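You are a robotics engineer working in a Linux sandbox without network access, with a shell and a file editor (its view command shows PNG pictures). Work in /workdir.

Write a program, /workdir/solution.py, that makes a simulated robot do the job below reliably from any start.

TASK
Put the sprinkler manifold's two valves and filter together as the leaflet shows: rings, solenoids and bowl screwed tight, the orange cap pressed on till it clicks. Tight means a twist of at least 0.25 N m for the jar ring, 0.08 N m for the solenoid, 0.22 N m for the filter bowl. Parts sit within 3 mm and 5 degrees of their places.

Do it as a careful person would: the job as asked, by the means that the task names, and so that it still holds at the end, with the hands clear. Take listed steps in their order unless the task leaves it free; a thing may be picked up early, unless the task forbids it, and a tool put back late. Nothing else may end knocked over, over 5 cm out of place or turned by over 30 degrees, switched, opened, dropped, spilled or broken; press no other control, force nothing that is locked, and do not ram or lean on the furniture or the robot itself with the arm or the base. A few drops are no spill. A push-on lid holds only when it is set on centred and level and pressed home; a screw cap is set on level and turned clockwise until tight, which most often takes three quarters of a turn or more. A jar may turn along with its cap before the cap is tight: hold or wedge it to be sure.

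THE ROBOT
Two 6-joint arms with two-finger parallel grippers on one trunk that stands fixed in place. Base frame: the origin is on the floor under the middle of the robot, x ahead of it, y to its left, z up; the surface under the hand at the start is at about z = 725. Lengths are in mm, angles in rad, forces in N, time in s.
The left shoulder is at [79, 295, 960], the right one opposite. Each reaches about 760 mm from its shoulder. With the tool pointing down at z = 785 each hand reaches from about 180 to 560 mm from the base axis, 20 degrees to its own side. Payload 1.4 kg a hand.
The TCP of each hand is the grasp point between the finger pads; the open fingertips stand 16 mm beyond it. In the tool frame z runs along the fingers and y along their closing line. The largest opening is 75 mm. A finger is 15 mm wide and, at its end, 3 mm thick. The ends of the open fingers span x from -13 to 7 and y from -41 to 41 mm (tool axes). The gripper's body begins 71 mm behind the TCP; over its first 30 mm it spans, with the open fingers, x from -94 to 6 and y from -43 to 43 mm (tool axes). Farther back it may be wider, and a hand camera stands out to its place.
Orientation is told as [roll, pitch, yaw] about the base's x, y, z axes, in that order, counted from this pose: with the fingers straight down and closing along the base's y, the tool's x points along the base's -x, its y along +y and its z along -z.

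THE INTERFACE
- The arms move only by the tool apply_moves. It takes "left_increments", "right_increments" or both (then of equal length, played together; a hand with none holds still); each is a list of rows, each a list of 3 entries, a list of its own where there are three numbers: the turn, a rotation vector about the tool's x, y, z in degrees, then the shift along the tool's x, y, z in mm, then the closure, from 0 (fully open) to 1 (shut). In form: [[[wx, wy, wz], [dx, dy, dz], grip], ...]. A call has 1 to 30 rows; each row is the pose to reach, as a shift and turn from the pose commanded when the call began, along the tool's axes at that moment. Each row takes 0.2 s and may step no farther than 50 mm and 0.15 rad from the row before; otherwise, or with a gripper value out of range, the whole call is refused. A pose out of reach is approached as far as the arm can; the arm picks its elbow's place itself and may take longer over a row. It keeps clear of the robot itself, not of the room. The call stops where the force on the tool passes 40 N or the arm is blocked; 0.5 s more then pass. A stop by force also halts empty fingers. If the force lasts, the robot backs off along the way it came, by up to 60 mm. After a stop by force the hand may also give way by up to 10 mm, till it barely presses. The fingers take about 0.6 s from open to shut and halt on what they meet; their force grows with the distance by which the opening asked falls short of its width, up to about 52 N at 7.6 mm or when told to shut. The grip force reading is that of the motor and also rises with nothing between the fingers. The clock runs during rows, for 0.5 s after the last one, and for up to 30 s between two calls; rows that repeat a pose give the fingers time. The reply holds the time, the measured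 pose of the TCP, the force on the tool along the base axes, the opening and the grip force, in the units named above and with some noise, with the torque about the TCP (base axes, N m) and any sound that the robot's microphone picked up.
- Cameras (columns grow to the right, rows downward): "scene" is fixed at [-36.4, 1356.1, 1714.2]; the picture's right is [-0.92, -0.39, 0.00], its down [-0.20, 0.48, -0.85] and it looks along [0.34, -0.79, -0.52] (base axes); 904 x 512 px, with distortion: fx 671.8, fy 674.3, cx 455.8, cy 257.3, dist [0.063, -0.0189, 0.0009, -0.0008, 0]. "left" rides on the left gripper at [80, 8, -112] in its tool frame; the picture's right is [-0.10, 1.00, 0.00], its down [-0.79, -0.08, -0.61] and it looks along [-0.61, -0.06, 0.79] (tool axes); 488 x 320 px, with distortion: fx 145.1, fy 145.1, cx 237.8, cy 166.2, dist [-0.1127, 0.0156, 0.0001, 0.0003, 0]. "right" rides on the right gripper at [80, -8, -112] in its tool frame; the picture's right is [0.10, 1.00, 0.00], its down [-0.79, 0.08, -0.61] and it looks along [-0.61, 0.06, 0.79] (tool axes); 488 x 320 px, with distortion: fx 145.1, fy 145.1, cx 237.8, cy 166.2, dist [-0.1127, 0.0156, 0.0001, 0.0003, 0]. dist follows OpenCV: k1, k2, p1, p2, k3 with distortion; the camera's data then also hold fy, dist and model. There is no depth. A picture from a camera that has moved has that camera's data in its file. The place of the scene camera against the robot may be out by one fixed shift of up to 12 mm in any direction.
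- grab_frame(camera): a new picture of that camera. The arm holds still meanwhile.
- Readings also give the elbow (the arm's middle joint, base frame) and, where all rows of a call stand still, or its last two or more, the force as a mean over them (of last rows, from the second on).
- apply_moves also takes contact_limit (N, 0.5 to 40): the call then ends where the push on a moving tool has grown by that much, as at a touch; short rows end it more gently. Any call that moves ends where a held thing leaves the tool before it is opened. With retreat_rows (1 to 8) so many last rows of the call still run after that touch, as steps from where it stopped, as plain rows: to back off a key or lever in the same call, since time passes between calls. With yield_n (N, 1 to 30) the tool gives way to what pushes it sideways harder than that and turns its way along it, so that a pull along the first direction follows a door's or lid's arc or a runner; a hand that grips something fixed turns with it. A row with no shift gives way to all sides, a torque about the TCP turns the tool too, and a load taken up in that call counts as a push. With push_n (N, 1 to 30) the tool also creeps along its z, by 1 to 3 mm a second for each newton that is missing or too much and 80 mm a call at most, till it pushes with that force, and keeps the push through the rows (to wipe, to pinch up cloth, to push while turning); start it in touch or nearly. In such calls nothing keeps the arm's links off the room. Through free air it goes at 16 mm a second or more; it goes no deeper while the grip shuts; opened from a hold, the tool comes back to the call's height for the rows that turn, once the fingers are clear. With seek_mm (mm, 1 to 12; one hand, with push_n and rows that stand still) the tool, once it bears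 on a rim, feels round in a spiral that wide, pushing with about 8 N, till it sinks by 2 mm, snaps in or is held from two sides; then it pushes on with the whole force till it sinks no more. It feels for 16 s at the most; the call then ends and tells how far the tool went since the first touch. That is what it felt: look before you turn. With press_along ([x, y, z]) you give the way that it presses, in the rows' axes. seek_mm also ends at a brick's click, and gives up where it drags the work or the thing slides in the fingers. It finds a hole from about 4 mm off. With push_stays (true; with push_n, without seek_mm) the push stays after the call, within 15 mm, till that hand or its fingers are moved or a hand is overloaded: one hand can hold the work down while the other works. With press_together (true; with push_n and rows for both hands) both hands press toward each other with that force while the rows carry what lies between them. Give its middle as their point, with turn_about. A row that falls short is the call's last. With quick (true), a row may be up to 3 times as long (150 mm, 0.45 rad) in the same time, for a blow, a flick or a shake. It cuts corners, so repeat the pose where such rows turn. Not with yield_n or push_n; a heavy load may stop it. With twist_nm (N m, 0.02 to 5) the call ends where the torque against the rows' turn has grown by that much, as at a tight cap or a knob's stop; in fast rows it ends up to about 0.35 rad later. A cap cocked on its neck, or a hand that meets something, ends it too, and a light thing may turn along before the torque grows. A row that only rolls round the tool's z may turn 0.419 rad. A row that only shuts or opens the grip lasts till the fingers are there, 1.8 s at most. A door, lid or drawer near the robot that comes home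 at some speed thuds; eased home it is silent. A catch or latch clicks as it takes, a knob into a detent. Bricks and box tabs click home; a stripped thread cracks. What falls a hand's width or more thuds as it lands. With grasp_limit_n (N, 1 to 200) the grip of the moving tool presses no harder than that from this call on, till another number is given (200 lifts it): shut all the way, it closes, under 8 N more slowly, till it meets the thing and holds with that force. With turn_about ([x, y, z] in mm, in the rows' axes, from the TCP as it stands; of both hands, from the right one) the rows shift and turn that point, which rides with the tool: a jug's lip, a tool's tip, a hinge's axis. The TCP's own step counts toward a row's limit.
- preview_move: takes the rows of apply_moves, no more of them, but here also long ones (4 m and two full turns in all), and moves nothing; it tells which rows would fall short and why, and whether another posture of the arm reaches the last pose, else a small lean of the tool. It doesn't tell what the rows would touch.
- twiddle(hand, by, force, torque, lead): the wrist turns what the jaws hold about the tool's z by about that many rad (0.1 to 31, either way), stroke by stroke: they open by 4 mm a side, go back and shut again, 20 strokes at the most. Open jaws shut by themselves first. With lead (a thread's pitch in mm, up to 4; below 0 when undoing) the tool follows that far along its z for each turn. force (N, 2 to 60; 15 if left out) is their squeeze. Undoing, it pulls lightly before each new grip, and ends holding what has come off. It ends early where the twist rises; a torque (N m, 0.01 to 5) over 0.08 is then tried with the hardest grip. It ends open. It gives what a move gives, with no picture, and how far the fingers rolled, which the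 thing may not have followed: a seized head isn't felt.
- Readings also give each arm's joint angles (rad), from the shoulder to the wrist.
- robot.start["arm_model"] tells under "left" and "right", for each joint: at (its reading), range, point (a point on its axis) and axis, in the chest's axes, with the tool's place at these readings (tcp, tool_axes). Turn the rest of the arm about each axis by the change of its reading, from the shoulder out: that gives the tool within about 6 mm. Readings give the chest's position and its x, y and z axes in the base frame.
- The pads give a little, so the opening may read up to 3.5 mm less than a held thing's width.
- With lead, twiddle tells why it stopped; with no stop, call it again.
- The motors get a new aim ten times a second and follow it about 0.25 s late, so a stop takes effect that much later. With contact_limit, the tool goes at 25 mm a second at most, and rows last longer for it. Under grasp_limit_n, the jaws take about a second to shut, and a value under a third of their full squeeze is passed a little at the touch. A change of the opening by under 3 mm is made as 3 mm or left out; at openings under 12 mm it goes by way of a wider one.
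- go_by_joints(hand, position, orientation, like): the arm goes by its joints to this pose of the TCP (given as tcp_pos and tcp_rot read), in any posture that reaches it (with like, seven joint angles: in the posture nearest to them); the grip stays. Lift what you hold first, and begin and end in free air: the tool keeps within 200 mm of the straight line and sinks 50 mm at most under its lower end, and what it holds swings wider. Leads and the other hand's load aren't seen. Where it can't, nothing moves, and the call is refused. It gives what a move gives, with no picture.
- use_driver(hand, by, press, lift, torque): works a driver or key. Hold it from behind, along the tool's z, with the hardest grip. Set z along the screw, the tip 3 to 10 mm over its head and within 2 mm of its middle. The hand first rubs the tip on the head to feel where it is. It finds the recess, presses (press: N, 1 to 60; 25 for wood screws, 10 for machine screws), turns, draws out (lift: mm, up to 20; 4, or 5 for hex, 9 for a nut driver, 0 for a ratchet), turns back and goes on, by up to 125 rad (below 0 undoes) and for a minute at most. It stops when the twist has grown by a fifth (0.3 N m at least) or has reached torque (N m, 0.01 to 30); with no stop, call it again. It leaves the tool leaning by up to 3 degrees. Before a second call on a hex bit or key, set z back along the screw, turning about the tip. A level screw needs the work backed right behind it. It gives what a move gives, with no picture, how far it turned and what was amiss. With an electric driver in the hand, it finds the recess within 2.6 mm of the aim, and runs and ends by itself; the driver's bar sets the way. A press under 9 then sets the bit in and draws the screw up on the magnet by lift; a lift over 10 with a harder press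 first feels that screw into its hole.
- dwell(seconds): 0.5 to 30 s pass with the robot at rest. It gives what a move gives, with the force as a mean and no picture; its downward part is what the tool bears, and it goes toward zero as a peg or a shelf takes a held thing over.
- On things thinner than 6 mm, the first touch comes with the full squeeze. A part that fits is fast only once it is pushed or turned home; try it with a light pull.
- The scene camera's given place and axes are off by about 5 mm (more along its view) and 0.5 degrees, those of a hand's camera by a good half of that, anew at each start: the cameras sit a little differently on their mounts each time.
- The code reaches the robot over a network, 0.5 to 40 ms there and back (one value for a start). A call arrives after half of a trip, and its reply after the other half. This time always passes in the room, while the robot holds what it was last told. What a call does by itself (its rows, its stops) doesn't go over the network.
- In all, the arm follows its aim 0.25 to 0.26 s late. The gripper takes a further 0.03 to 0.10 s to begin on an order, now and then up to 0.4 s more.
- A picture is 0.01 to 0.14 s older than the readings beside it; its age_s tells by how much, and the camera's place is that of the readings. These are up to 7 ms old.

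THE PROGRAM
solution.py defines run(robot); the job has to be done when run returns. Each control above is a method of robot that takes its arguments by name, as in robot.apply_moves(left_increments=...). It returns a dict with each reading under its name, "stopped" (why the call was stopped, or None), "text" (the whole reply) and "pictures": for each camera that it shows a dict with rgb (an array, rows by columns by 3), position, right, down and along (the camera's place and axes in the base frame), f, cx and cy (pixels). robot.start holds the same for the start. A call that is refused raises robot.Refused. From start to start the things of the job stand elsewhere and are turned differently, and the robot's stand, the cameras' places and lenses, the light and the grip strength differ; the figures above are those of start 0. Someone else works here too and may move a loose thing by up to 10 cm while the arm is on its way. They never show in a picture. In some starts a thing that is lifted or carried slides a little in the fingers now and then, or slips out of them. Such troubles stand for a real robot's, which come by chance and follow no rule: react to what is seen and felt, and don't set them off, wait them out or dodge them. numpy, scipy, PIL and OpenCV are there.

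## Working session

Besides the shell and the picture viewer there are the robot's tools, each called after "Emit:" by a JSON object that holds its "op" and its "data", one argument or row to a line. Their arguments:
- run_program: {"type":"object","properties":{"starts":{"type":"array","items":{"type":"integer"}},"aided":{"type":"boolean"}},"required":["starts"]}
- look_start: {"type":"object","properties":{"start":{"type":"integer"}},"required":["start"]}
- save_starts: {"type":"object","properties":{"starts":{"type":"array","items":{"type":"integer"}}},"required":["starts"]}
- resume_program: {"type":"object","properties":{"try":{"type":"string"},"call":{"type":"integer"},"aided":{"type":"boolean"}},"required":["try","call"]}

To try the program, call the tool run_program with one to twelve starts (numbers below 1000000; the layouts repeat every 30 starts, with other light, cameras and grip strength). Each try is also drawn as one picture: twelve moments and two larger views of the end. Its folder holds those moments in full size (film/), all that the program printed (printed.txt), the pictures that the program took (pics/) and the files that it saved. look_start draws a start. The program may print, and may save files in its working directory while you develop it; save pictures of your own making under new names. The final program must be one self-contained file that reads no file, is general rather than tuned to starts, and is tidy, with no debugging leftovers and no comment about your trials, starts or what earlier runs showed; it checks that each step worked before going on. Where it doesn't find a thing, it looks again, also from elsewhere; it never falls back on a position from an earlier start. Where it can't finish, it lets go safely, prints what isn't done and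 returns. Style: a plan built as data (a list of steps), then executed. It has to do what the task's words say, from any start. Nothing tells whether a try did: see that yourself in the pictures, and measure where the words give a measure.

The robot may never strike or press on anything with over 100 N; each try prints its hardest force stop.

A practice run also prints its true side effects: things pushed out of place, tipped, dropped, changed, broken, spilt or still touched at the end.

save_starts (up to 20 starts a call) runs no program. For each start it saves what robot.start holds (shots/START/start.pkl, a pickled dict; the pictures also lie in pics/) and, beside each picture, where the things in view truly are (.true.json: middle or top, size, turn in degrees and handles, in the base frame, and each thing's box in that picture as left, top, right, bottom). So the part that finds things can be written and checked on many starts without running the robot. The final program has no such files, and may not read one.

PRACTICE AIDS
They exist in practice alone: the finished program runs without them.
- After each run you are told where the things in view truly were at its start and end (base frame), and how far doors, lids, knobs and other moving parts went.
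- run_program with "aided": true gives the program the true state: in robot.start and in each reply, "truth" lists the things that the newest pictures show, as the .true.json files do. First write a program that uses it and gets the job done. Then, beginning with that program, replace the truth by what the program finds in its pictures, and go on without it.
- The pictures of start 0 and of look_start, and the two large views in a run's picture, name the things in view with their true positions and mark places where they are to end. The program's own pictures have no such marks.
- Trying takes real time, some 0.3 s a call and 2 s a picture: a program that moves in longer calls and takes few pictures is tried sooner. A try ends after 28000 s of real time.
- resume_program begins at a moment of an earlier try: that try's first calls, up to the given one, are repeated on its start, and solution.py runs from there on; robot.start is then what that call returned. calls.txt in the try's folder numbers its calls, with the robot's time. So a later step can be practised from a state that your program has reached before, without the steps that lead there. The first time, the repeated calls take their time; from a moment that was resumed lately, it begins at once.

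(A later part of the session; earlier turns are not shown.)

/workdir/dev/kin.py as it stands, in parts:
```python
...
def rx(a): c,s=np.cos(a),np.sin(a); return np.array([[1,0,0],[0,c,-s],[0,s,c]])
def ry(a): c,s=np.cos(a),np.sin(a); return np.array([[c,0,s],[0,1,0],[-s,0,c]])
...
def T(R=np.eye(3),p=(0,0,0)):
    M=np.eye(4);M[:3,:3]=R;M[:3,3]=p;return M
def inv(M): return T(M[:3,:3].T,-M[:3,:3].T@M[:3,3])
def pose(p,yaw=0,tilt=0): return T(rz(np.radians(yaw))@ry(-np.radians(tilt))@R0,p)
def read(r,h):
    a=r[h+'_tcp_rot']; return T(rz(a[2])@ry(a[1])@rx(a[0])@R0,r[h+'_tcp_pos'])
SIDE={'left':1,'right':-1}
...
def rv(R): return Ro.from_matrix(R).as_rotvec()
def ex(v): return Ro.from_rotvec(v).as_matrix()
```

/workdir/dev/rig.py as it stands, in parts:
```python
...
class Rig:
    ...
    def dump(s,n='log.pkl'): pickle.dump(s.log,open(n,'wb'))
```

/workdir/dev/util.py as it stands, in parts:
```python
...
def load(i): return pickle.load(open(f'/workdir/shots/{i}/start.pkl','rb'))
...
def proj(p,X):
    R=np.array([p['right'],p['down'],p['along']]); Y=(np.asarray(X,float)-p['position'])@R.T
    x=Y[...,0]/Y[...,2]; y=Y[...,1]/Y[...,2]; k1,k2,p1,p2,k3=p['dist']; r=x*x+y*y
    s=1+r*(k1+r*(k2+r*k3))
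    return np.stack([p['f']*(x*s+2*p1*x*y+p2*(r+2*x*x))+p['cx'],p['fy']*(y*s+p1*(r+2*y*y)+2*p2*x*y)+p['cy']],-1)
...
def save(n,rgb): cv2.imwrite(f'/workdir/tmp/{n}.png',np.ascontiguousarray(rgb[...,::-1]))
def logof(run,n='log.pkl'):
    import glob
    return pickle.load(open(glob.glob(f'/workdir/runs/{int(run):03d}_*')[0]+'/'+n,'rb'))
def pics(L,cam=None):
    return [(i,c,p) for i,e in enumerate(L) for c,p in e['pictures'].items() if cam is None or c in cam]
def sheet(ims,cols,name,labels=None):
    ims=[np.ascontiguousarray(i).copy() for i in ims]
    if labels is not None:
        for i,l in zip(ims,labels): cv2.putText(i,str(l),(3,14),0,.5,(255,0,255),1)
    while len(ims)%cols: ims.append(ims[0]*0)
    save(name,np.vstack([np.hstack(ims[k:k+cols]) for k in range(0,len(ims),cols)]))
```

View /workdir/tmp/a.png

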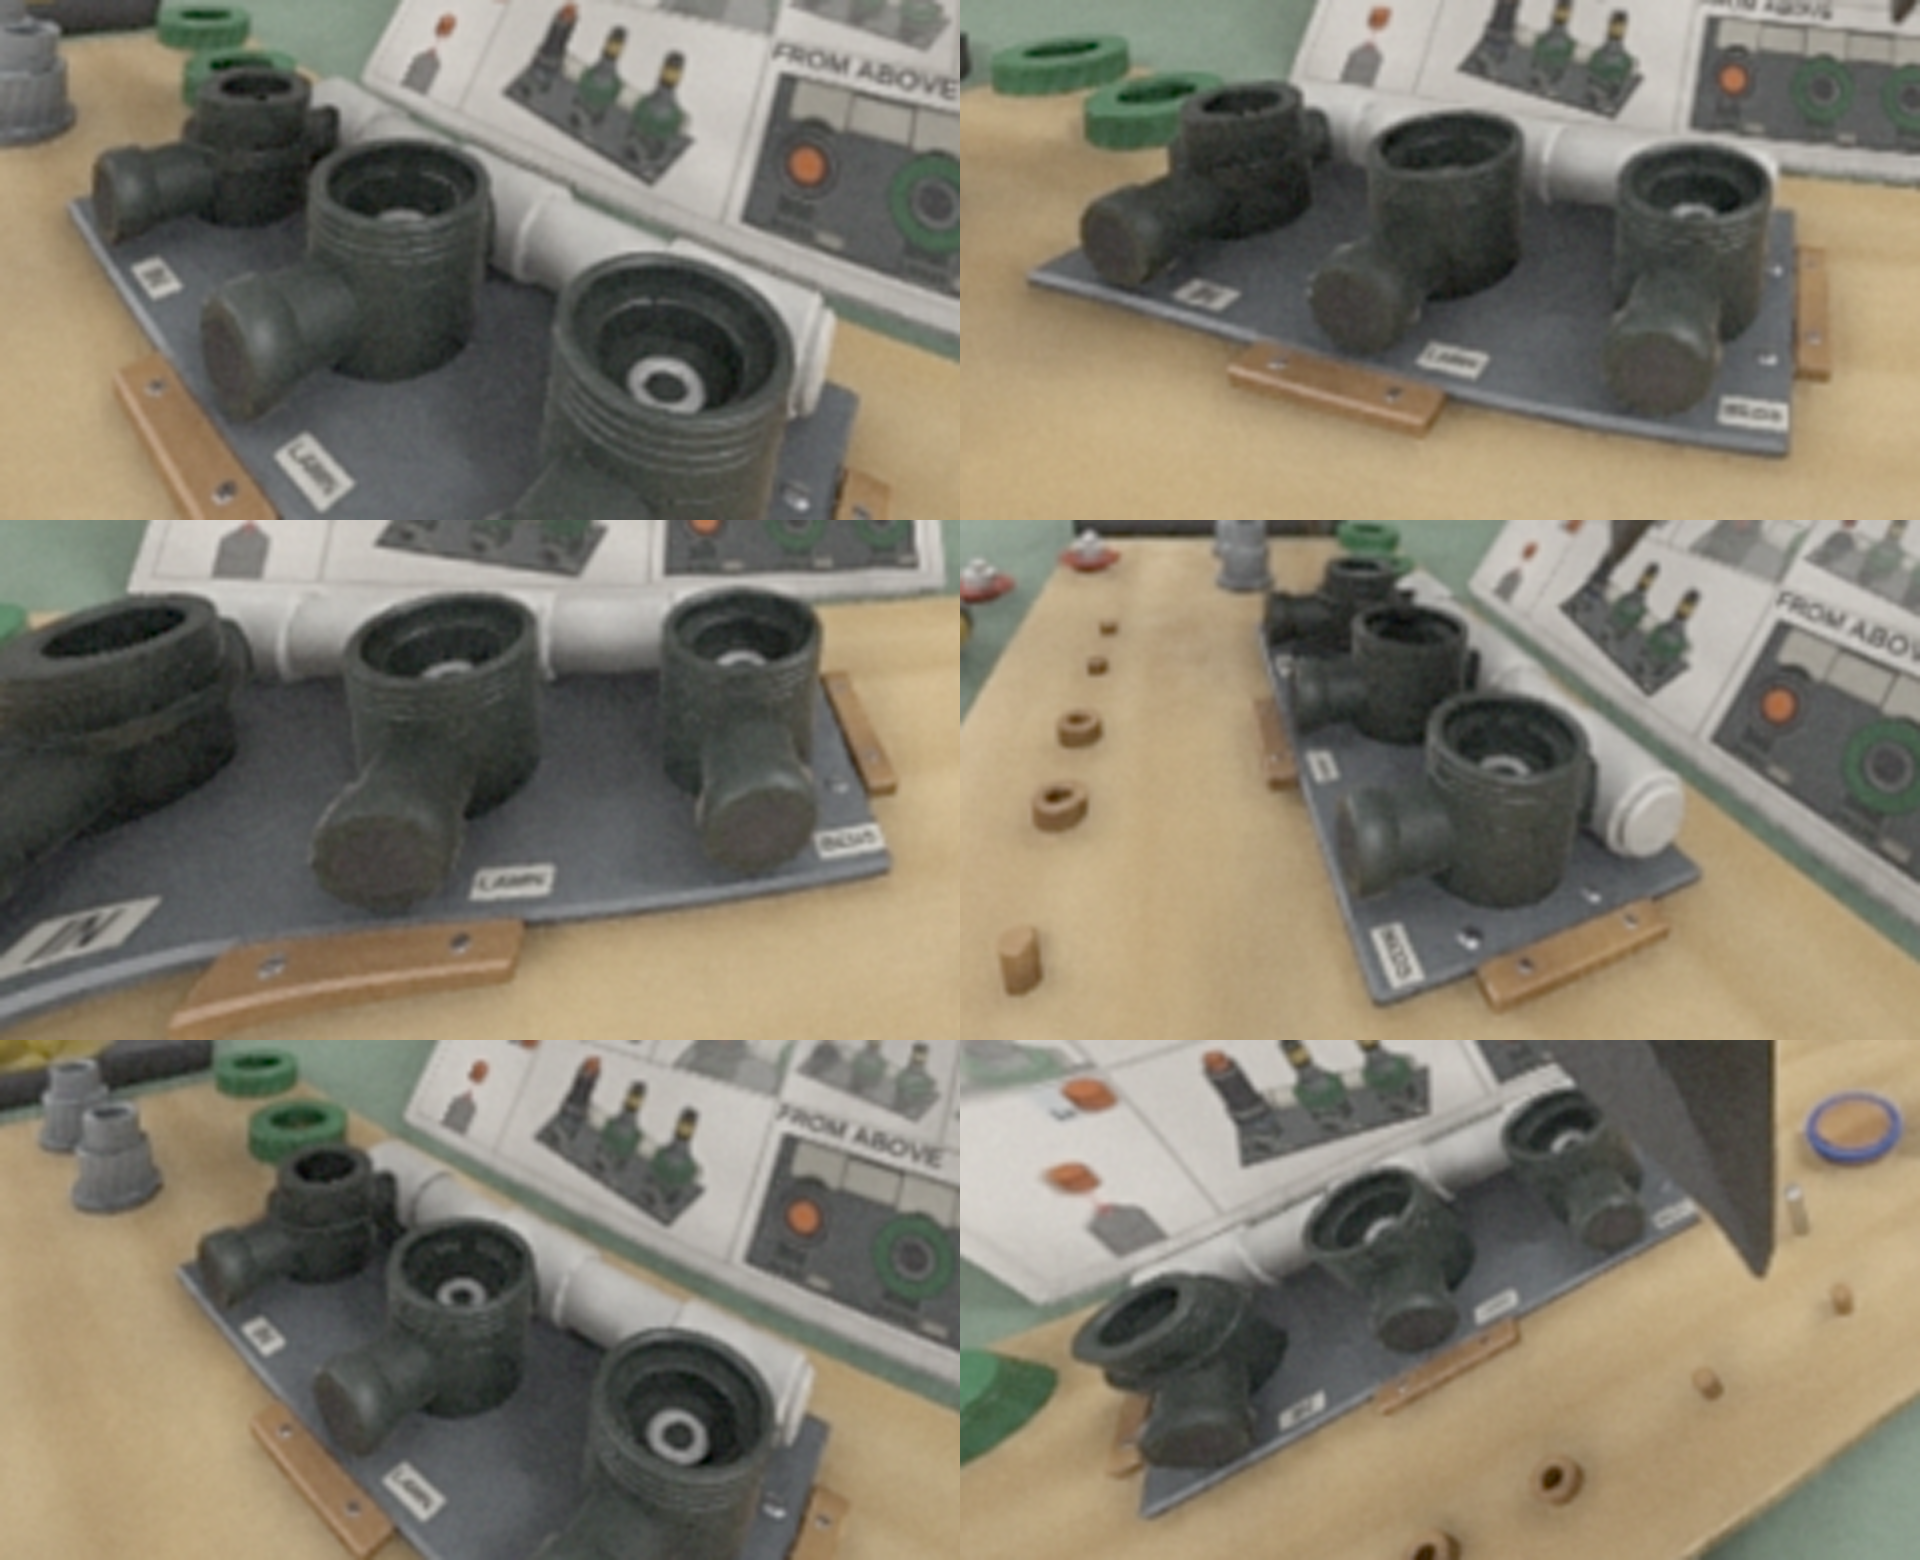

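```bash
cd /workdir/dev; python3 -c "
from util import *
from kin import *
L=logof(5)
def z(p,x0,y0,w,h,s=4,gam=.5):
    c=(255*(p[y0:y0+h,x0:x0+w]/255.)**gam).astype(np.uint8)
    return cv2.resize(c,None,fx=s,fy=s,interpolation=cv2.INTER_CUBIC)
a=z(load(10)['pictures']['scene']['rgb'],340,0,360,300,2.5)
b=z(load(6)['pictures']['scene']['rgb'],380,0,360,300,2.5)
m=np.median([p['rgb'] for i,c,p in pics(L[1:68],['right'])],0).astype(np.uint8)[::-1,::-1]
c=z(m,140,0,225,187,4);d=z(L[76]['pictures']['right']['rgb'][::-1,::-1],140,0,225,187,4)
save('a',np.vstack([np.hstack([a,b]),np.hstack([c,d])]))
"
```

```text
(no output)
```

View /workdir/tmp/a.png

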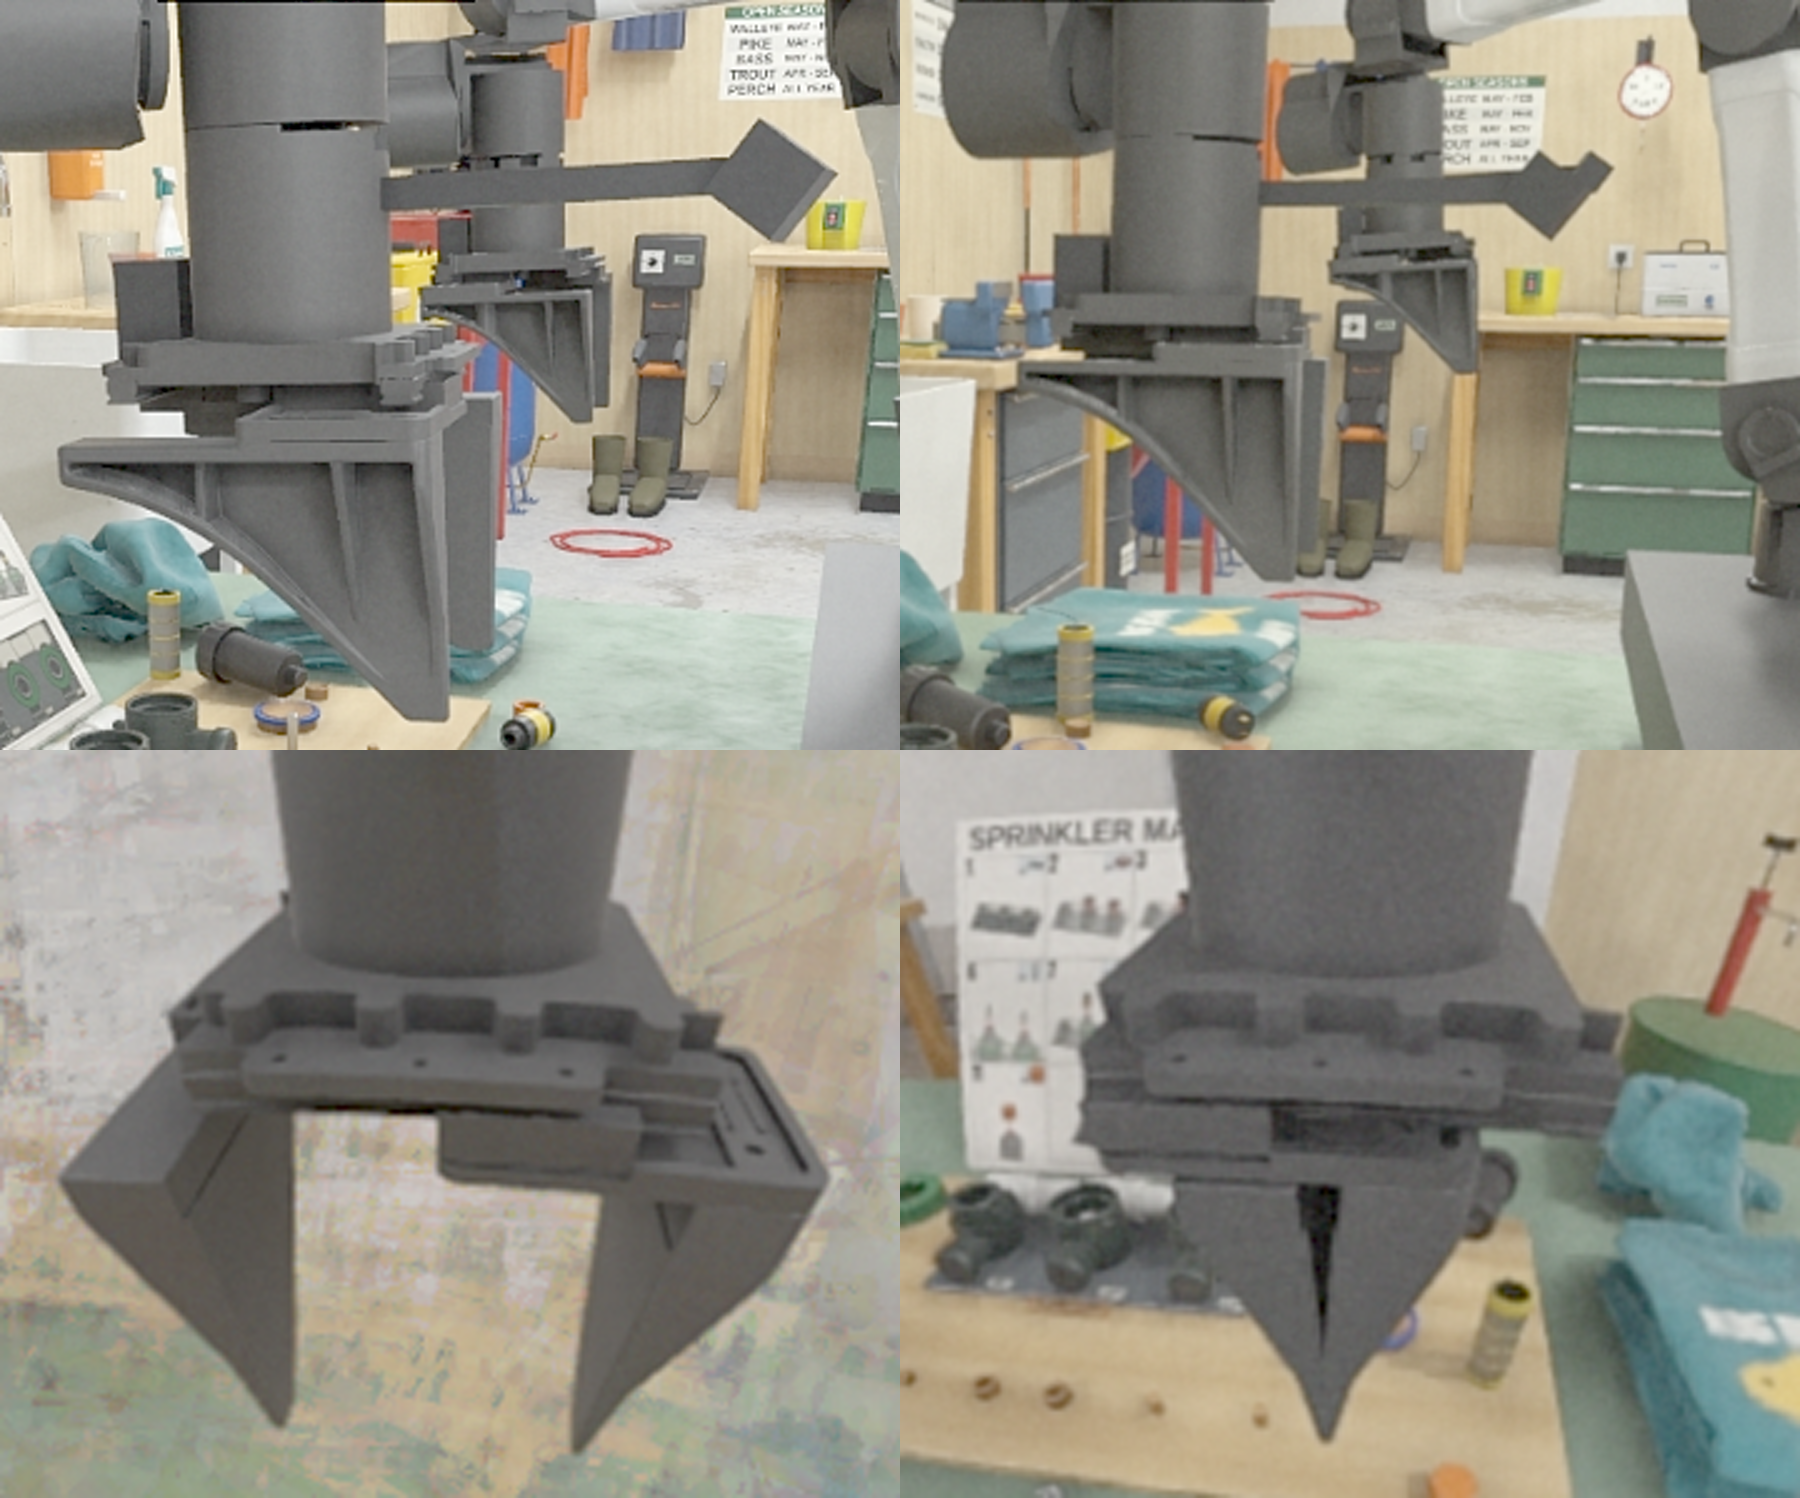

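```bash
cd /workdir/dev; cat > vis.py <<'EOF'
import numpy as np,cv2
from scipy.spatial import ConvexHull
from kin import *
def unit(v): return v/(np.linalg.norm(v,axis=-1,keepdims=True)+1e-12)
def app(M,P): return np.asarray(P,float)@M[:3,:3].T+M[:3,3]
def cam_of(p):
    U,_,V=np.linalg.svd(np.array([p['right'],p['down'],p['along']]).T); return T(U@V,p['position'])
class View:
    def __init__(s,p):
        s.raw=p['rgb'].astype(np.float32);s.img=s.raw;s.h,s.w=s.img.shape[:2]
        s.pose=cam_of(p);s.f=np.array([p['f'],p['fy']]);s.c=np.array([p['cx'],p['cy']]);s.dist=np.array(p['dist'],float)
    def warp(s,x):
        k1,k2,p1,p2,k3=s.dist;r=(x*x).sum(-1,keepdims=True)
        return x*(1+r*(k1+r*(k2+r*k3))+2*(p2*x[...,:1]+p1*x[...,1:]))+r*np.array([p2,p1])
    def project(s,P):
        Y=app(inv(s.pose),P);x=Y[...,:2]/np.maximum(Y[...,2:],1e-3)
        ok=(np.abs(x)<1.25*np.array([s.w,s.h])/s.f*.6).all(-1)
        return np.where(ok[...,None],s.warp(np.clip(x,-9,9))*s.f+s.c,-999.)
    def rays(s,uv):
        K=np.array([[s.f[0],0,s.c[0]],[0,s.f[1],s.c[1]],[0,0,1]])
        x=cv2.undistortPointsIter(np.ascontiguousarray(uv,float).reshape(-1,1,2),K,s.dist,None,None,(1,20,0)).reshape(-1,2)
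        return unit(np.c_[x,np.ones(len(x))])@s.pose[:3,:3].T
    def inside(s,uv,m=2): return (uv[...,0]>m)&(uv[...,0]<s.w-1-m)&(uv[...,1]>m)&(uv[...,1]<s.h-1-m)
    def sample(s,uv,img=None):
        img=s.img if img is None else img
        m=uv.reshape(-1,2).astype(np.float32);n=len(m);m=np.resize(m,(-(-n//1024),1024,2))
        return cv2.remap(img,m,None,cv2.INTER_LINEAR,borderMode=cv2.BORDER_REPLICATE).reshape((-1,)+img.shape[2:])[:n].reshape(uv.shape[:-1]+img.shape[2:])
class Lathe:
    def __init__(s,prof,n=40,m=5):
        s.p=np.array([q[:2] for q in prof],float);s.n=n;s.m=m
        cols=[];c=None
        for q in prof[:-1]: c=q[2] if len(q)>2 else c; cols.append(c)
        s.col=np.array(cols,float);s.d=np.diff(s.p,axis=0);s.nrm=unit(np.c_[s.d[:,1],-s.d[:,0]])
        s.mid=np.array([0,0,(s.p[:,1].min()+s.p[:,1].max())/2]);s.rad=np.hypot(s.p[:,0],s.p[:,1]-s.mid[2]).max()
    def cast(s,o,d):
        nr,nz=s.nrm.T;c=nr*s.p[:-1,0]+nz*s.p[:-1,1]-nz*o[2]
        A=np.outer(d[:,0]**2+d[:,1]**2,nr**2)-np.outer(d[:,2]**2,nz**2)
        B=np.outer(d[:,:2]@o[:2],nr**2)+np.outer(d[:,2],nz*c);C=nr**2*(o[:2]@o[:2])-c*c
        q=np.sqrt(np.maximum(B*B-A*C,0));A=np.where(np.abs(A)<1e-12,1e-12,A)
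        t=np.stack([(-B-q)/A,(-B+q)/A],1)
        x,y,z=[o[i]+t*d[:,i,None,None] for i in range(3)]
        dr,dz=np.hypot(x,y)-s.p[:-1,0],z-s.p[:-1,1]
        u=(dr*s.d[:,0]+dz*s.d[:,1])/(s.d**2).sum(1)
        t=np.where((t>0)&(u>=0)&(u<=1)&(np.abs(dr*nr+dz*nz)<.01),t,np.inf).reshape(len(d),-1)
        k=t.argmin(1);t=t[np.arange(len(d)),k];k%=len(nr)
        P=o+d*np.minimum(t,1e4)[:,None]
        return t,s.col[k],np.c_[unit(P[:,:2])*nr[k,None],nz[k]]
    def contour(s,o):
        a=np.arange(s.n)*2*np.pi/s.n;p=s.p[s.p[:,0]>0]
        r=np.repeat(p[:,0],s.n);z=np.repeat(p[:,1],s.n);a=np.tile(a,len(p))
        P=[np.c_[r*np.cos(a),r*np.sin(a),z]];D=[np.c_[-np.sin(a),np.cos(a),0*a]];W=[r*2*np.pi/s.n]
        u=(np.arange(s.m)+.5)/s.m
        for p,d,n in zip(s.p,s.d,s.nrm):
            if n[0]>.05:
                b=np.arccos(np.clip((p[0]+n[1]/n[0]*(p[1]-o[2]))/np.hypot(o[0],o[1]),-1,1))
                for a in np.arctan2(o[1],o[0])+np.array([b,-b]):
                    e=np.array([[np.cos(a),np.sin(a),0],[0,0,1]])
                    P.append((p+u[:,None]*d)@e);D.append(np.tile(unit(d)@e,(s.m,1)));W.append(np.full(s.m,np.hypot(*d)/s.m))
        return np.vstack(P),np.vstack(D),np.concatenate(W)
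class Hull:
    def __init__(s,V,col,n=8,edges=None,planes=None):
        s.V=V=np.array(V,float);s.col=np.array(col,float);s.n=n
        if edges is None:
            H=ConvexHull(V);E=H.equations
            edges=sorted({tuple(sorted(set(H.simplices[i])&set(H.simplices[j]))) for i in range(len(E)) for j in H.neighbors[i] if E[i,:3]@E[j,:3]<.999})
            planes=np.unique(E.round(6),axis=0)
        s.E=np.array(edges);s.pl=planes
        s.mid=(V.min(0)+V.max(0))/2;s.rad=np.linalg.norm(V-s.mid,axis=1).max()
    def cast(s,o,d):
        den=d@s.pl[:,:3].T;den=np.where(np.abs(den)<1e-12,1e-12,den);t=-(s.pl[:,:3]@o+s.pl[:,3])/den
        a=np.where(den<0,t,-np.inf);k=a.argmax(1);a=a.max(1);b=np.where(den>0,t,np.inf).min(1)
        return np.where((a<b)&(a>0),a,np.inf),np.broadcast_to(s.col,d.shape),s.pl[k,:3]
    def contour(s,o):
        a,b=s.V[s.E[:,0]],s.V[s.E[:,1]];L=np.linalg.norm(b-a,axis=1)
        cnt=np.broadcast_to(s.n,L.shape);k=np.repeat(np.arange(len(L)),cnt);u=np.concatenate([(np.arange(c)+.5)/c for c in cnt])
        return a[k]+u[:,None]*(b-a)[k],unit(b-a)[k],(L/cnt)[k]
def box(x,y,z,col,n=(8,8,1)):
    V=[(a,b,c) for a in x for b in y for c in z]
    E=[(i,i|b) for b in(4,2,1) for i in range(8) if not i&b]
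    pl=np.array([[-1,0,0,x[0]],[1,0,0,-x[1]],[0,-1,0,y[0]],[0,1,0,-y[1]],[0,0,-1,z[0]],[0,0,1,-z[1]]],float)
    return Hull(V,col,np.repeat(n,4),E,pl)
def cast(bodies,o,d):
    t=np.full(len(d),np.inf);col=np.full(d.shape,np.nan);who=np.full(len(d),-1)
    for i,(sh,M) in enumerate(bodies):
        c=app(M,sh.mid)-o;a=d@c
        k=np.flatnonzero((c@c-a*a<sh.rad**2)&(a-sh.rad<t)&(a+sh.rad>0))
        if not len(k): continue
        u,cl,n=sh.cast(app(inv(M),o),d[k]@M[:3,:3]);m=u<t[k];k=k[m]
        t[k]=u[m];who[k]=i;col[k]=cl[m]*(.78+.22*(n[m]@M[2,:3]))[:,None]
    return t,col,who
def render(v,bodies,s=1,roi=None):
    x0,y0,x1,y1=roi or (0,0,v.w,v.h)
    uv=np.stack(np.meshgrid((np.arange((x1-x0)*s)+.5)/s-.5+x0,(np.arange((y1-y0)*s)+.5)/s-.5+y0),-1)
    t,col,who=cast(bodies,v.pose[:3,3],v.rays(uv))
    return col.reshape(uv.shape[:2]+(3,)),who.reshape(uv.shape[:2]),t.reshape(uv.shape[:2])
def contour(bodies,o):
    out=[]
    for i,(sh,M) in enumerate(bodies):
        P,D,W=sh.contour(app(inv(M),o));out.append((app(M,P),D@M[:3,:3].T,W,np.full(len(W),i)))
    return [np.concatenate(a) for a in zip(*out)]
STEP=.5
def edges(v,bodies,others,reach):
    o=v.pose[:3,3];P,D,W,own=contour(bodies,o)
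    uv=v.project(P);idx=np.flatnonzero(v.inside(uv,4));P,D,W,own,uv=P[idx],D[idx],W[idx],own[idx],uv[idx]
    if not len(idx): return None
    tg=(v.project(P+.1*D)-uv)*10;ln=np.linalg.norm(tg,axis=1);tg=unit(tg);n=tg[:,::-1]*[1,-1]
    dist=np.linalg.norm(P-o,axis=1)
    allb=list(bodies)+list(others)
    t0,_,w0=cast(allb,o,unit(P-o))
    k=np.flatnonzero((t0>dist-1.5)&(W*ln>.25))
    idx,P,W,own,uv,ln,tg,n,dist=[a[k] for a in(idx,P,W,own,uv,ln,tg,n,dist)]
    if not len(idx): return None
    t,col,who=cast(allb,o,v.rays(np.vstack([uv-.8*n,uv+.8*n])))
    t=t.reshape(2,-1);col=col.reshape(2,-1,3);who=who.reshape(2,-1)
    e=col[1]-col[0];known=~np.isnan(e[:,0]);mag=np.linalg.norm(np.nan_to_num(e),axis=1)
    blocked=((who>=len(bodies))&(t<dist-3)).any(0)
    k=np.flatnonzero((who==own).any(0)&~blocked&((mag>12)|~known))
    idx,P,W,own,uv,ln,tg,n,e,known,mag=[a[k] for a in(idx,P,W,own,uv,ln,tg,n,e,known,mag)];col=col[:,k]
    if not len(idx): return None
    K=int(reach/STEP);ks=np.arange(-K-4,K+5)*STEP
    line=uv[:,None]+ks[:,None]*n[:,None];sp=np.clip(W*ln/3,.3,1.5)[:,None,None]*tg[:,None]
    I=(v.sample(line)+v.sample(line+sp)+v.sample(line-sp))/3
    g=I[:,6:-2]-I[:,2:-6]
    side=np.stack([I[:,:-8],I[:,8:]])
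    gm=np.linalg.norm(g,axis=2)
    along=np.where(known[:,None],(g*unit(np.nan_to_num(e))[:,None]).sum(2),gm)
    S=np.maximum(along,0)**2/(gm+1e-6)
    a=side+12;b=col[:,:,None]+12;lg=np.log(a/b);lum=lg.mean(-1)
    mis=np.nan_to_num((lum/.55)**2+((lg-lum[...,None])**2).sum(-1)/.25**2)
    like=1/(1+mis.sum(0)/2)
    return dict(idx=idx,P=P,own=own,uv=uv,n=n,w=np.minimum(W*ln,6)/3,G=S,like=like,mag=np.where(known,mag,40.),col=col,side=side,K=K)
def jac(v,E,centre):
    P=E['P'];g=np.stack([((v.project(P+.1*a)-E['uv'])*10*E['n']).sum(1) for a in np.eye(3)],1)
    return np.c_[np.cross(P-centre,g),g]
def peaks(E,m=4):
    G=E['G'];a,b,c=G[:,:-2],G[:,1:-1],G[:,2:]
    q=np.where((b>=a)&(b>c),b*b/(b*b+(6+.15*E['mag'][:,None])**2)*E['like'][:,1:-1],0)
    k=np.argsort(-q,axis=1)[:,:m];r=np.arange(len(G))[:,None]
    off=(k+1-E['K']+np.clip(.5*(a-c)[r,k]/np.minimum((a-2*b+c)[r,k],-1e-6),-.5,.5))*STEP
    return off,q[r,k]
def solve(J,off,q,w,info,x0,sigmas):
    x=np.zeros(J.shape[1])
    for s in sigmas:
        for _ in range(3):
            r=off-(J@x)[:,None];p=q*np.exp(-.5*(r/s)**2);p=p/(p.sum(1,keepdims=True)+.08)*w[:,None]*np.sqrt(q)
            a=p.sum(1)/max(s,.7)**2;H=J.T@(J*a[:,None])
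            x=x+np.linalg.solve(H+info,J.T@((p*r).sum(1))/max(s,.7)**2+info@(x0-x))
    return x,H,p
def twist(x,centre): R=ex(x[:3]); return T(R,centre-R@centre+x[3:])
def untwist(M,centre): return np.r_[rv(M[:3,:3]),app(M,centre)-centre]
def locate(v,bodies,others,sr=.05,sp=10,passes=(14,5,3)):
    prior=v.pose.copy();info=np.diag([sr**-2]*3+[sp**-2]*3)
    for reach in passes:
        E=edges(v,bodies,others,reach)
        if E is None: return None
        c=v.pose[:3,3].copy();off,q=peaks(E)
        x,H,p=solve(-jac(v,E,c),off,q,E['w'],info,untwist(prior@inv(v.pose),c),np.geomspace(reach/2,.7,5))
        v.pose=twist(x,c)@v.pose
    v.info=H;k=p.argmax(1);r=np.arange(len(k))
    E['hit']=E['uv']+off[r,k][:,None]*E['n'];E['p']=p[r,k];E['q']=q[r,k]
    v.fit=(p.sum(),E['w'].sum())
    return E
EOF
cat > model.py <<'EOF'
from vis import *
WOOD=(185,150,100);GREEN=(100,128,102);PLATE=(62,66,76);CLEAT=(160,112,68);BODY=(42,46,42);PIPE=(205,203,198);LABEL=(175,170,160);PEG=(150,112,70);DARK=(50,50,50);BLACK=(14,14,14)
PAR=dict(bx0=-140,bx1=140,by0=-325,by1=325,px0=-12,px1=102,py0=-122,py1=122,ph=4,cg=1,cw=12,cl=30,ch=6,sx=45,
 vx=30,v1=0,v2=-85,fy=85,vr=25,vh=51,vi=21.5,vl=45,vj=17,sr=8.5,si=4.5,sh=28,fr=23.5,fh=37,fn=20,ft=48,fi=13,fb=20,fc=30,
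 ox=-14,orr=14,oz=19,ol=12,on=12,pipx=80,pipz=20,pipr=14,pips=16,pe0=-112,pe1=110,tl=21,
 lx0=-9,lx1=0,ly=-33,lw=9.5,gx=-100,g1=125,g2=77,g3=25,g4=-25,g5=-88,g6=-148,gr=4,gh=7,kr=7.5,kh=7,ki=4,hr=4,hh=14,ex=-8,ey=-283,er=9,eh=8,ax=-8,ay=-212,ar=21,ah=12)
def at(x,y,z,R=np.eye(3)): return T(R,(x,y,z))
def fixture(P,B):
    globals().update(P)
    I=np.eye(4);o=[]
    o.append((box((bx0,bx1),(by0,by1),(-12,0),WOOD,(40,90,1)),I))
    o.append((box((px0,px1),(py0,py1),(0,ph),PLATE,(25,50,1)),I))
    o.append((box((px0-cg-cw,px0-cg),(-cl,cl),(0,ch),CLEAT,(4,14,2)),I))
    for s in(1,-1): o.append((box((sx-cl,sx+cl),sorted((s*(py1+cg),s*(py1+cg+cw))),(0,ch),CLEAT,(14,4,2)),I))
    for y in(v1,v2): o.append((Lathe([(vr,ph,BODY),(vr,vh),(vi,vh),(vi,vl),(vj,vl,BLACK),(vj,sh-5),(sr,sh-5),(sr,sh,(130,130,128)),(si,sh,BLACK),(0,sh)]),at(vx,y,0)))
    o.append((Lathe([(fb,ph,BODY),(fb,fc),(fr,fc),(fr,fh),(fn,fh),(fn,ft),(fi,ft,BLACK),(fi,20),(0,20)]),at(vx,fy,0)))
    for y in(v1,v2,fy):
        o.append((Lathe([(0,0,BODY),(orr,0),(orr,ol),(on,ol),(on,75)],24),at(ox,y,oz,ry(np.pi/2))))
        o.append((box((lx0,lx1),(y+ly-lw,y+ly+lw),(ph,ph+.2),LABEL,(4,6,1)),I))
    pr=[(0,pe0,PIPE),(pips,pe0),(pips,v2+tl),(pipr,v2+tl),(pipr,v1-tl),(pips,v1-tl),(pips,v1+tl),(pipr,v1+tl),(pipr,fy-tl),(pips,fy-tl),(pips,pe1),(0,pe1)]
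    o.append((Lathe(pr,20,8),at(pipx,0,pipz,rx(-np.pi/2))))
    for y in(g1,g2): o.append((Lathe([(gr,0,PEG),(gr,gh),(0,gh)],12,2),at(gx,y,0)))
    for y in(g3,g4): o.append((Lathe([(kr,0,PEG),(kr,kh),(ki,kh,(50,35,20)),(ki,0),(0,0)],16,2),at(gx,y,0)))
    for y in(g5,g6): o.append((Lathe([(hr,0,PEG),(hr,hh),(0,hh)],12,3),at(gx,y,0)))
    o.append((Lathe([(er,0,PEG),(er,eh),(0,eh)],16,2),at(ex,ey,0)))
    return [(s,B@M) for s,M in o]
def table(B): return [(box((-330,330),(-600,600),(-40,-12),GREEN),B)]
FING=[(6,0,16),(6,2.5,16),(-6,0,16),(-6,2.5,16),(6,3,-58),(6,26,-56),(-78,3,-50),(-78,26,-50),(-78,3,-60),(-78,26,-60)]
FS=[Hull(np.array(FING)*[1,s,1],DARK) for s in(1,-1)]
PALM=box((-94,8),(-48,48),(-84,-58),DARK);MOTOR=Lathe([(0,-200,DARK),(30,-200),(30,-84),(0,-84)])
def gripper(M,op): return [(FS[0],M@at(0,op/2,0)),(FS[1],M@at(0,-op/2,0)),(PALM,M),(MOTOR,M@at(-44,0,0))]
def mount(h):
    s=SIDE[h];d=load0[h];return d
import pickle
_d=pickle.load(open('/workdir/shots/0/start.pkl','rb'))
load0={h:inv(read(_d,h))@cam_of(_d['pictures'][h]) for h in SIDE}
def overlay(v,E,s=3,gam=.6):
    im=cv2.resize((255*(np.clip(v.img,0,255)/255)**gam).astype(np.uint8),None,fx=s,fy=s,interpolation=cv2.INTER_CUBIC)
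    if E is not None:
      for u,p,w in zip(v.project(E['P']),E['p'],E['w']):
        cv2.circle(im,tuple(np.round(((u+.5)*s-.5)*16).astype(int)),12,(0,255,0) if p>.3*w else (255,0,0),-1,cv2.LINE_AA,4)
    return im
EOF
sed -i 's/ex=-8,ey/ex_=-8,ey/; s/at(ex,ey,0)/at(ex_,ey,0)/' model.py
cat > t1.py <<'EOF'
from util import *
from model import *
import time
L=logof(5);B=at(590,50,737);F=fixture(PAR,B);ims=[];lab=[];V=[]
for i,c,p in pics(L,['left','right']):
    if i==0: continue
    r=L[i-1];v=View(p);c0=v.pose.copy();t=time.time()
    G=lambda: gripper(v.pose@inv(mount(c)),r[c+'_opening'])
    E=locate(v,F,table(B)+G(),passes=(16,));E=locate(v,F,table(B)+G(),passes=(8,));E=locate(v,F,table(B)+G(),passes=(4,3))
    x=untwist(v.pose@inv(c0),c0[:3,3]);print(i,c,np.degrees(x[:3]),x[3:],np.array(v.fit),round(time.time()-t,2))
    ims.append(overlay(v,E,2)[::-1,::-1]);lab.append(i);V.append((i,c,v))
sheet([ims[k] for k in(2,6,9,20,22,27)],2,'a',[lab[k] for k in(2,6,9,20,22,27)])
pickle.dump(V,open('../tmp/V.pkl','wb'))
EOF
python3 t1.py
```

```text
3 left [ 0.71 -2.16 -2.9 ] [ 0.98  6.14 -4.71] [206.82 447.59] 0.16
5 left [ 1.05 -2.44 -2.89] [-1.38  4.   -5.02] [324.31 750.53] 0.18
7 left [ 2.04 -2.63 -2.32] [-2.98  3.66 -3.69] [257.2  803.32] 0.18
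9 left [ 1.68 -4.33 -1.97] [-4.91 -0.43 -4.77] [246.01 770.22] 0.18
11 left [ 1.81 -5.35 -1.59] [-9.61 -2.08 -6.71] [278.61 907.46] 0.17
13 left [ 2.22 -7.06 -0.63] [-19.6   -2.79  -7.86] [230.83 735.62] 0.13
15 left [ 2.35 -4.5   0.88] [-13.02  -4.32  -0.32] [217.6  631.61] 0.11
17 left [ 1.29 -7.24 -0.62] [-14.31  -3.4   -3.46] [249.71 857.12] 0.17
19 left [ 2.47 -3.1  -1.52] [-3.65  1.96 -2.82] [260.92 921.9 ] 0.15
21 left [ 3.41 -4.16 -1.39] [ -9.18  -1.65 -11.1 ] [240.93 897.43] 0.13
23 left [ 0.57 -4.96 -2.47] [ -3.3    2.04 -14.78] [283.89 810.28] 0.19
25 left [ 0.81 -2.45 -2.68] [ 2.25 -2.43 -4.11] [256.12 571.46] 0.15
27 left [-0.19 -6.18 -2.52] [-11.74  -7.93 -18.39] [310.41 949.08] 0.18
29 left [-0.38 -3.51 -3.61] [ -8.34   6.07 -17.18] [281.45 685.32] 0.15
31 left [ 1.59 -1.37 -2.48] [-1.32 -8.64  4.4 ] [197.01 404.62] 0.14
33 left [-0.41 -2.72 -3.29] [-2.62  2.45 -7.06] [189.81 458.1 ] 0.13
35 left [ 1.67 -0.79 -2.69] [1.89 3.84 7.36] [157.39 316.99] 0.16
39 right [-0.88 -1.52  0.6 ] [-3.95 -4.27 -1.84] [251.03 725.03] 0.2
41 right [-2.2  -1.03  0.02] [-6.12  3.61  5.21] [243.28 804.45] 0.17
43 right [-2.24 -3.68  0.03] [-12.57   4.55  -2.42] [272.85 788.44] 0.19
45 right [-1.66 -4.34 -0.22] [-16.81   2.12  -5.7 ] [272.3  842.42] 0.18
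47 right [-1.33 -4.38 -0.55] [-18.86   0.36  -5.61] [261.46 853.38] 0.15
49 right [-2.12 -3.54 -1.64] [-17.69   4.6   -3.54] [243.09 761.15] 0.14
51 right [-1.25 -3.06 -0.26] [-8.09 -3.14  2.4 ] [245.48 779.9 ] 0.19
53 right [-2.41 -2.7  -1.22] [-8.16  6.85 -5.2 ] [271.56 927.57] 0.15
55 right [-2.71 -1.54 -0.56] [-5.3   6.86 -4.51] [ 300.35 1060.52] 0.14
57 right [-2.89 -1.44 -0.09] [-3.2   8.71  6.13] [259.08 653.62] 0.18
59 right [-1.33 -0.59  0.59] [2.38 2.91 9.31] [192.15 448.6 ] 0.13
61 right [-0.85 -4.68  0.84] [-9.86  4.45 -5.01] [238.03 590.62] 0.16
63 right [-1.7  -2.99  1.  ] [ -9.94   6.87 -11.28] [312.94 897.68] 0.17
65 right [-2.32  1.86  0.2 ] [ 4.3  11.01 20.58] [165.03 427.89] 0.14
67 right [-0.12 -2.54  1.77] [  0.03   5.4  -12.46] [186.59 480.61] 0.14
70 right [-1.8   1.04  0.21] [ 6.23  6.36 16.07] [189.62 454.31] 0.16
72 right [-1.42 -0.97  0.57] [-1.83  2.1   6.06] [212.38 480.95] 0.16
74 right [-2.32  2.75  0.04] [12.75 10.96 24.05] [197.92 487.26] 0.17
76 right [-2.39  2.57  0.05] [12.37 11.25 24.23] [214.93 544.65] 0.18
```

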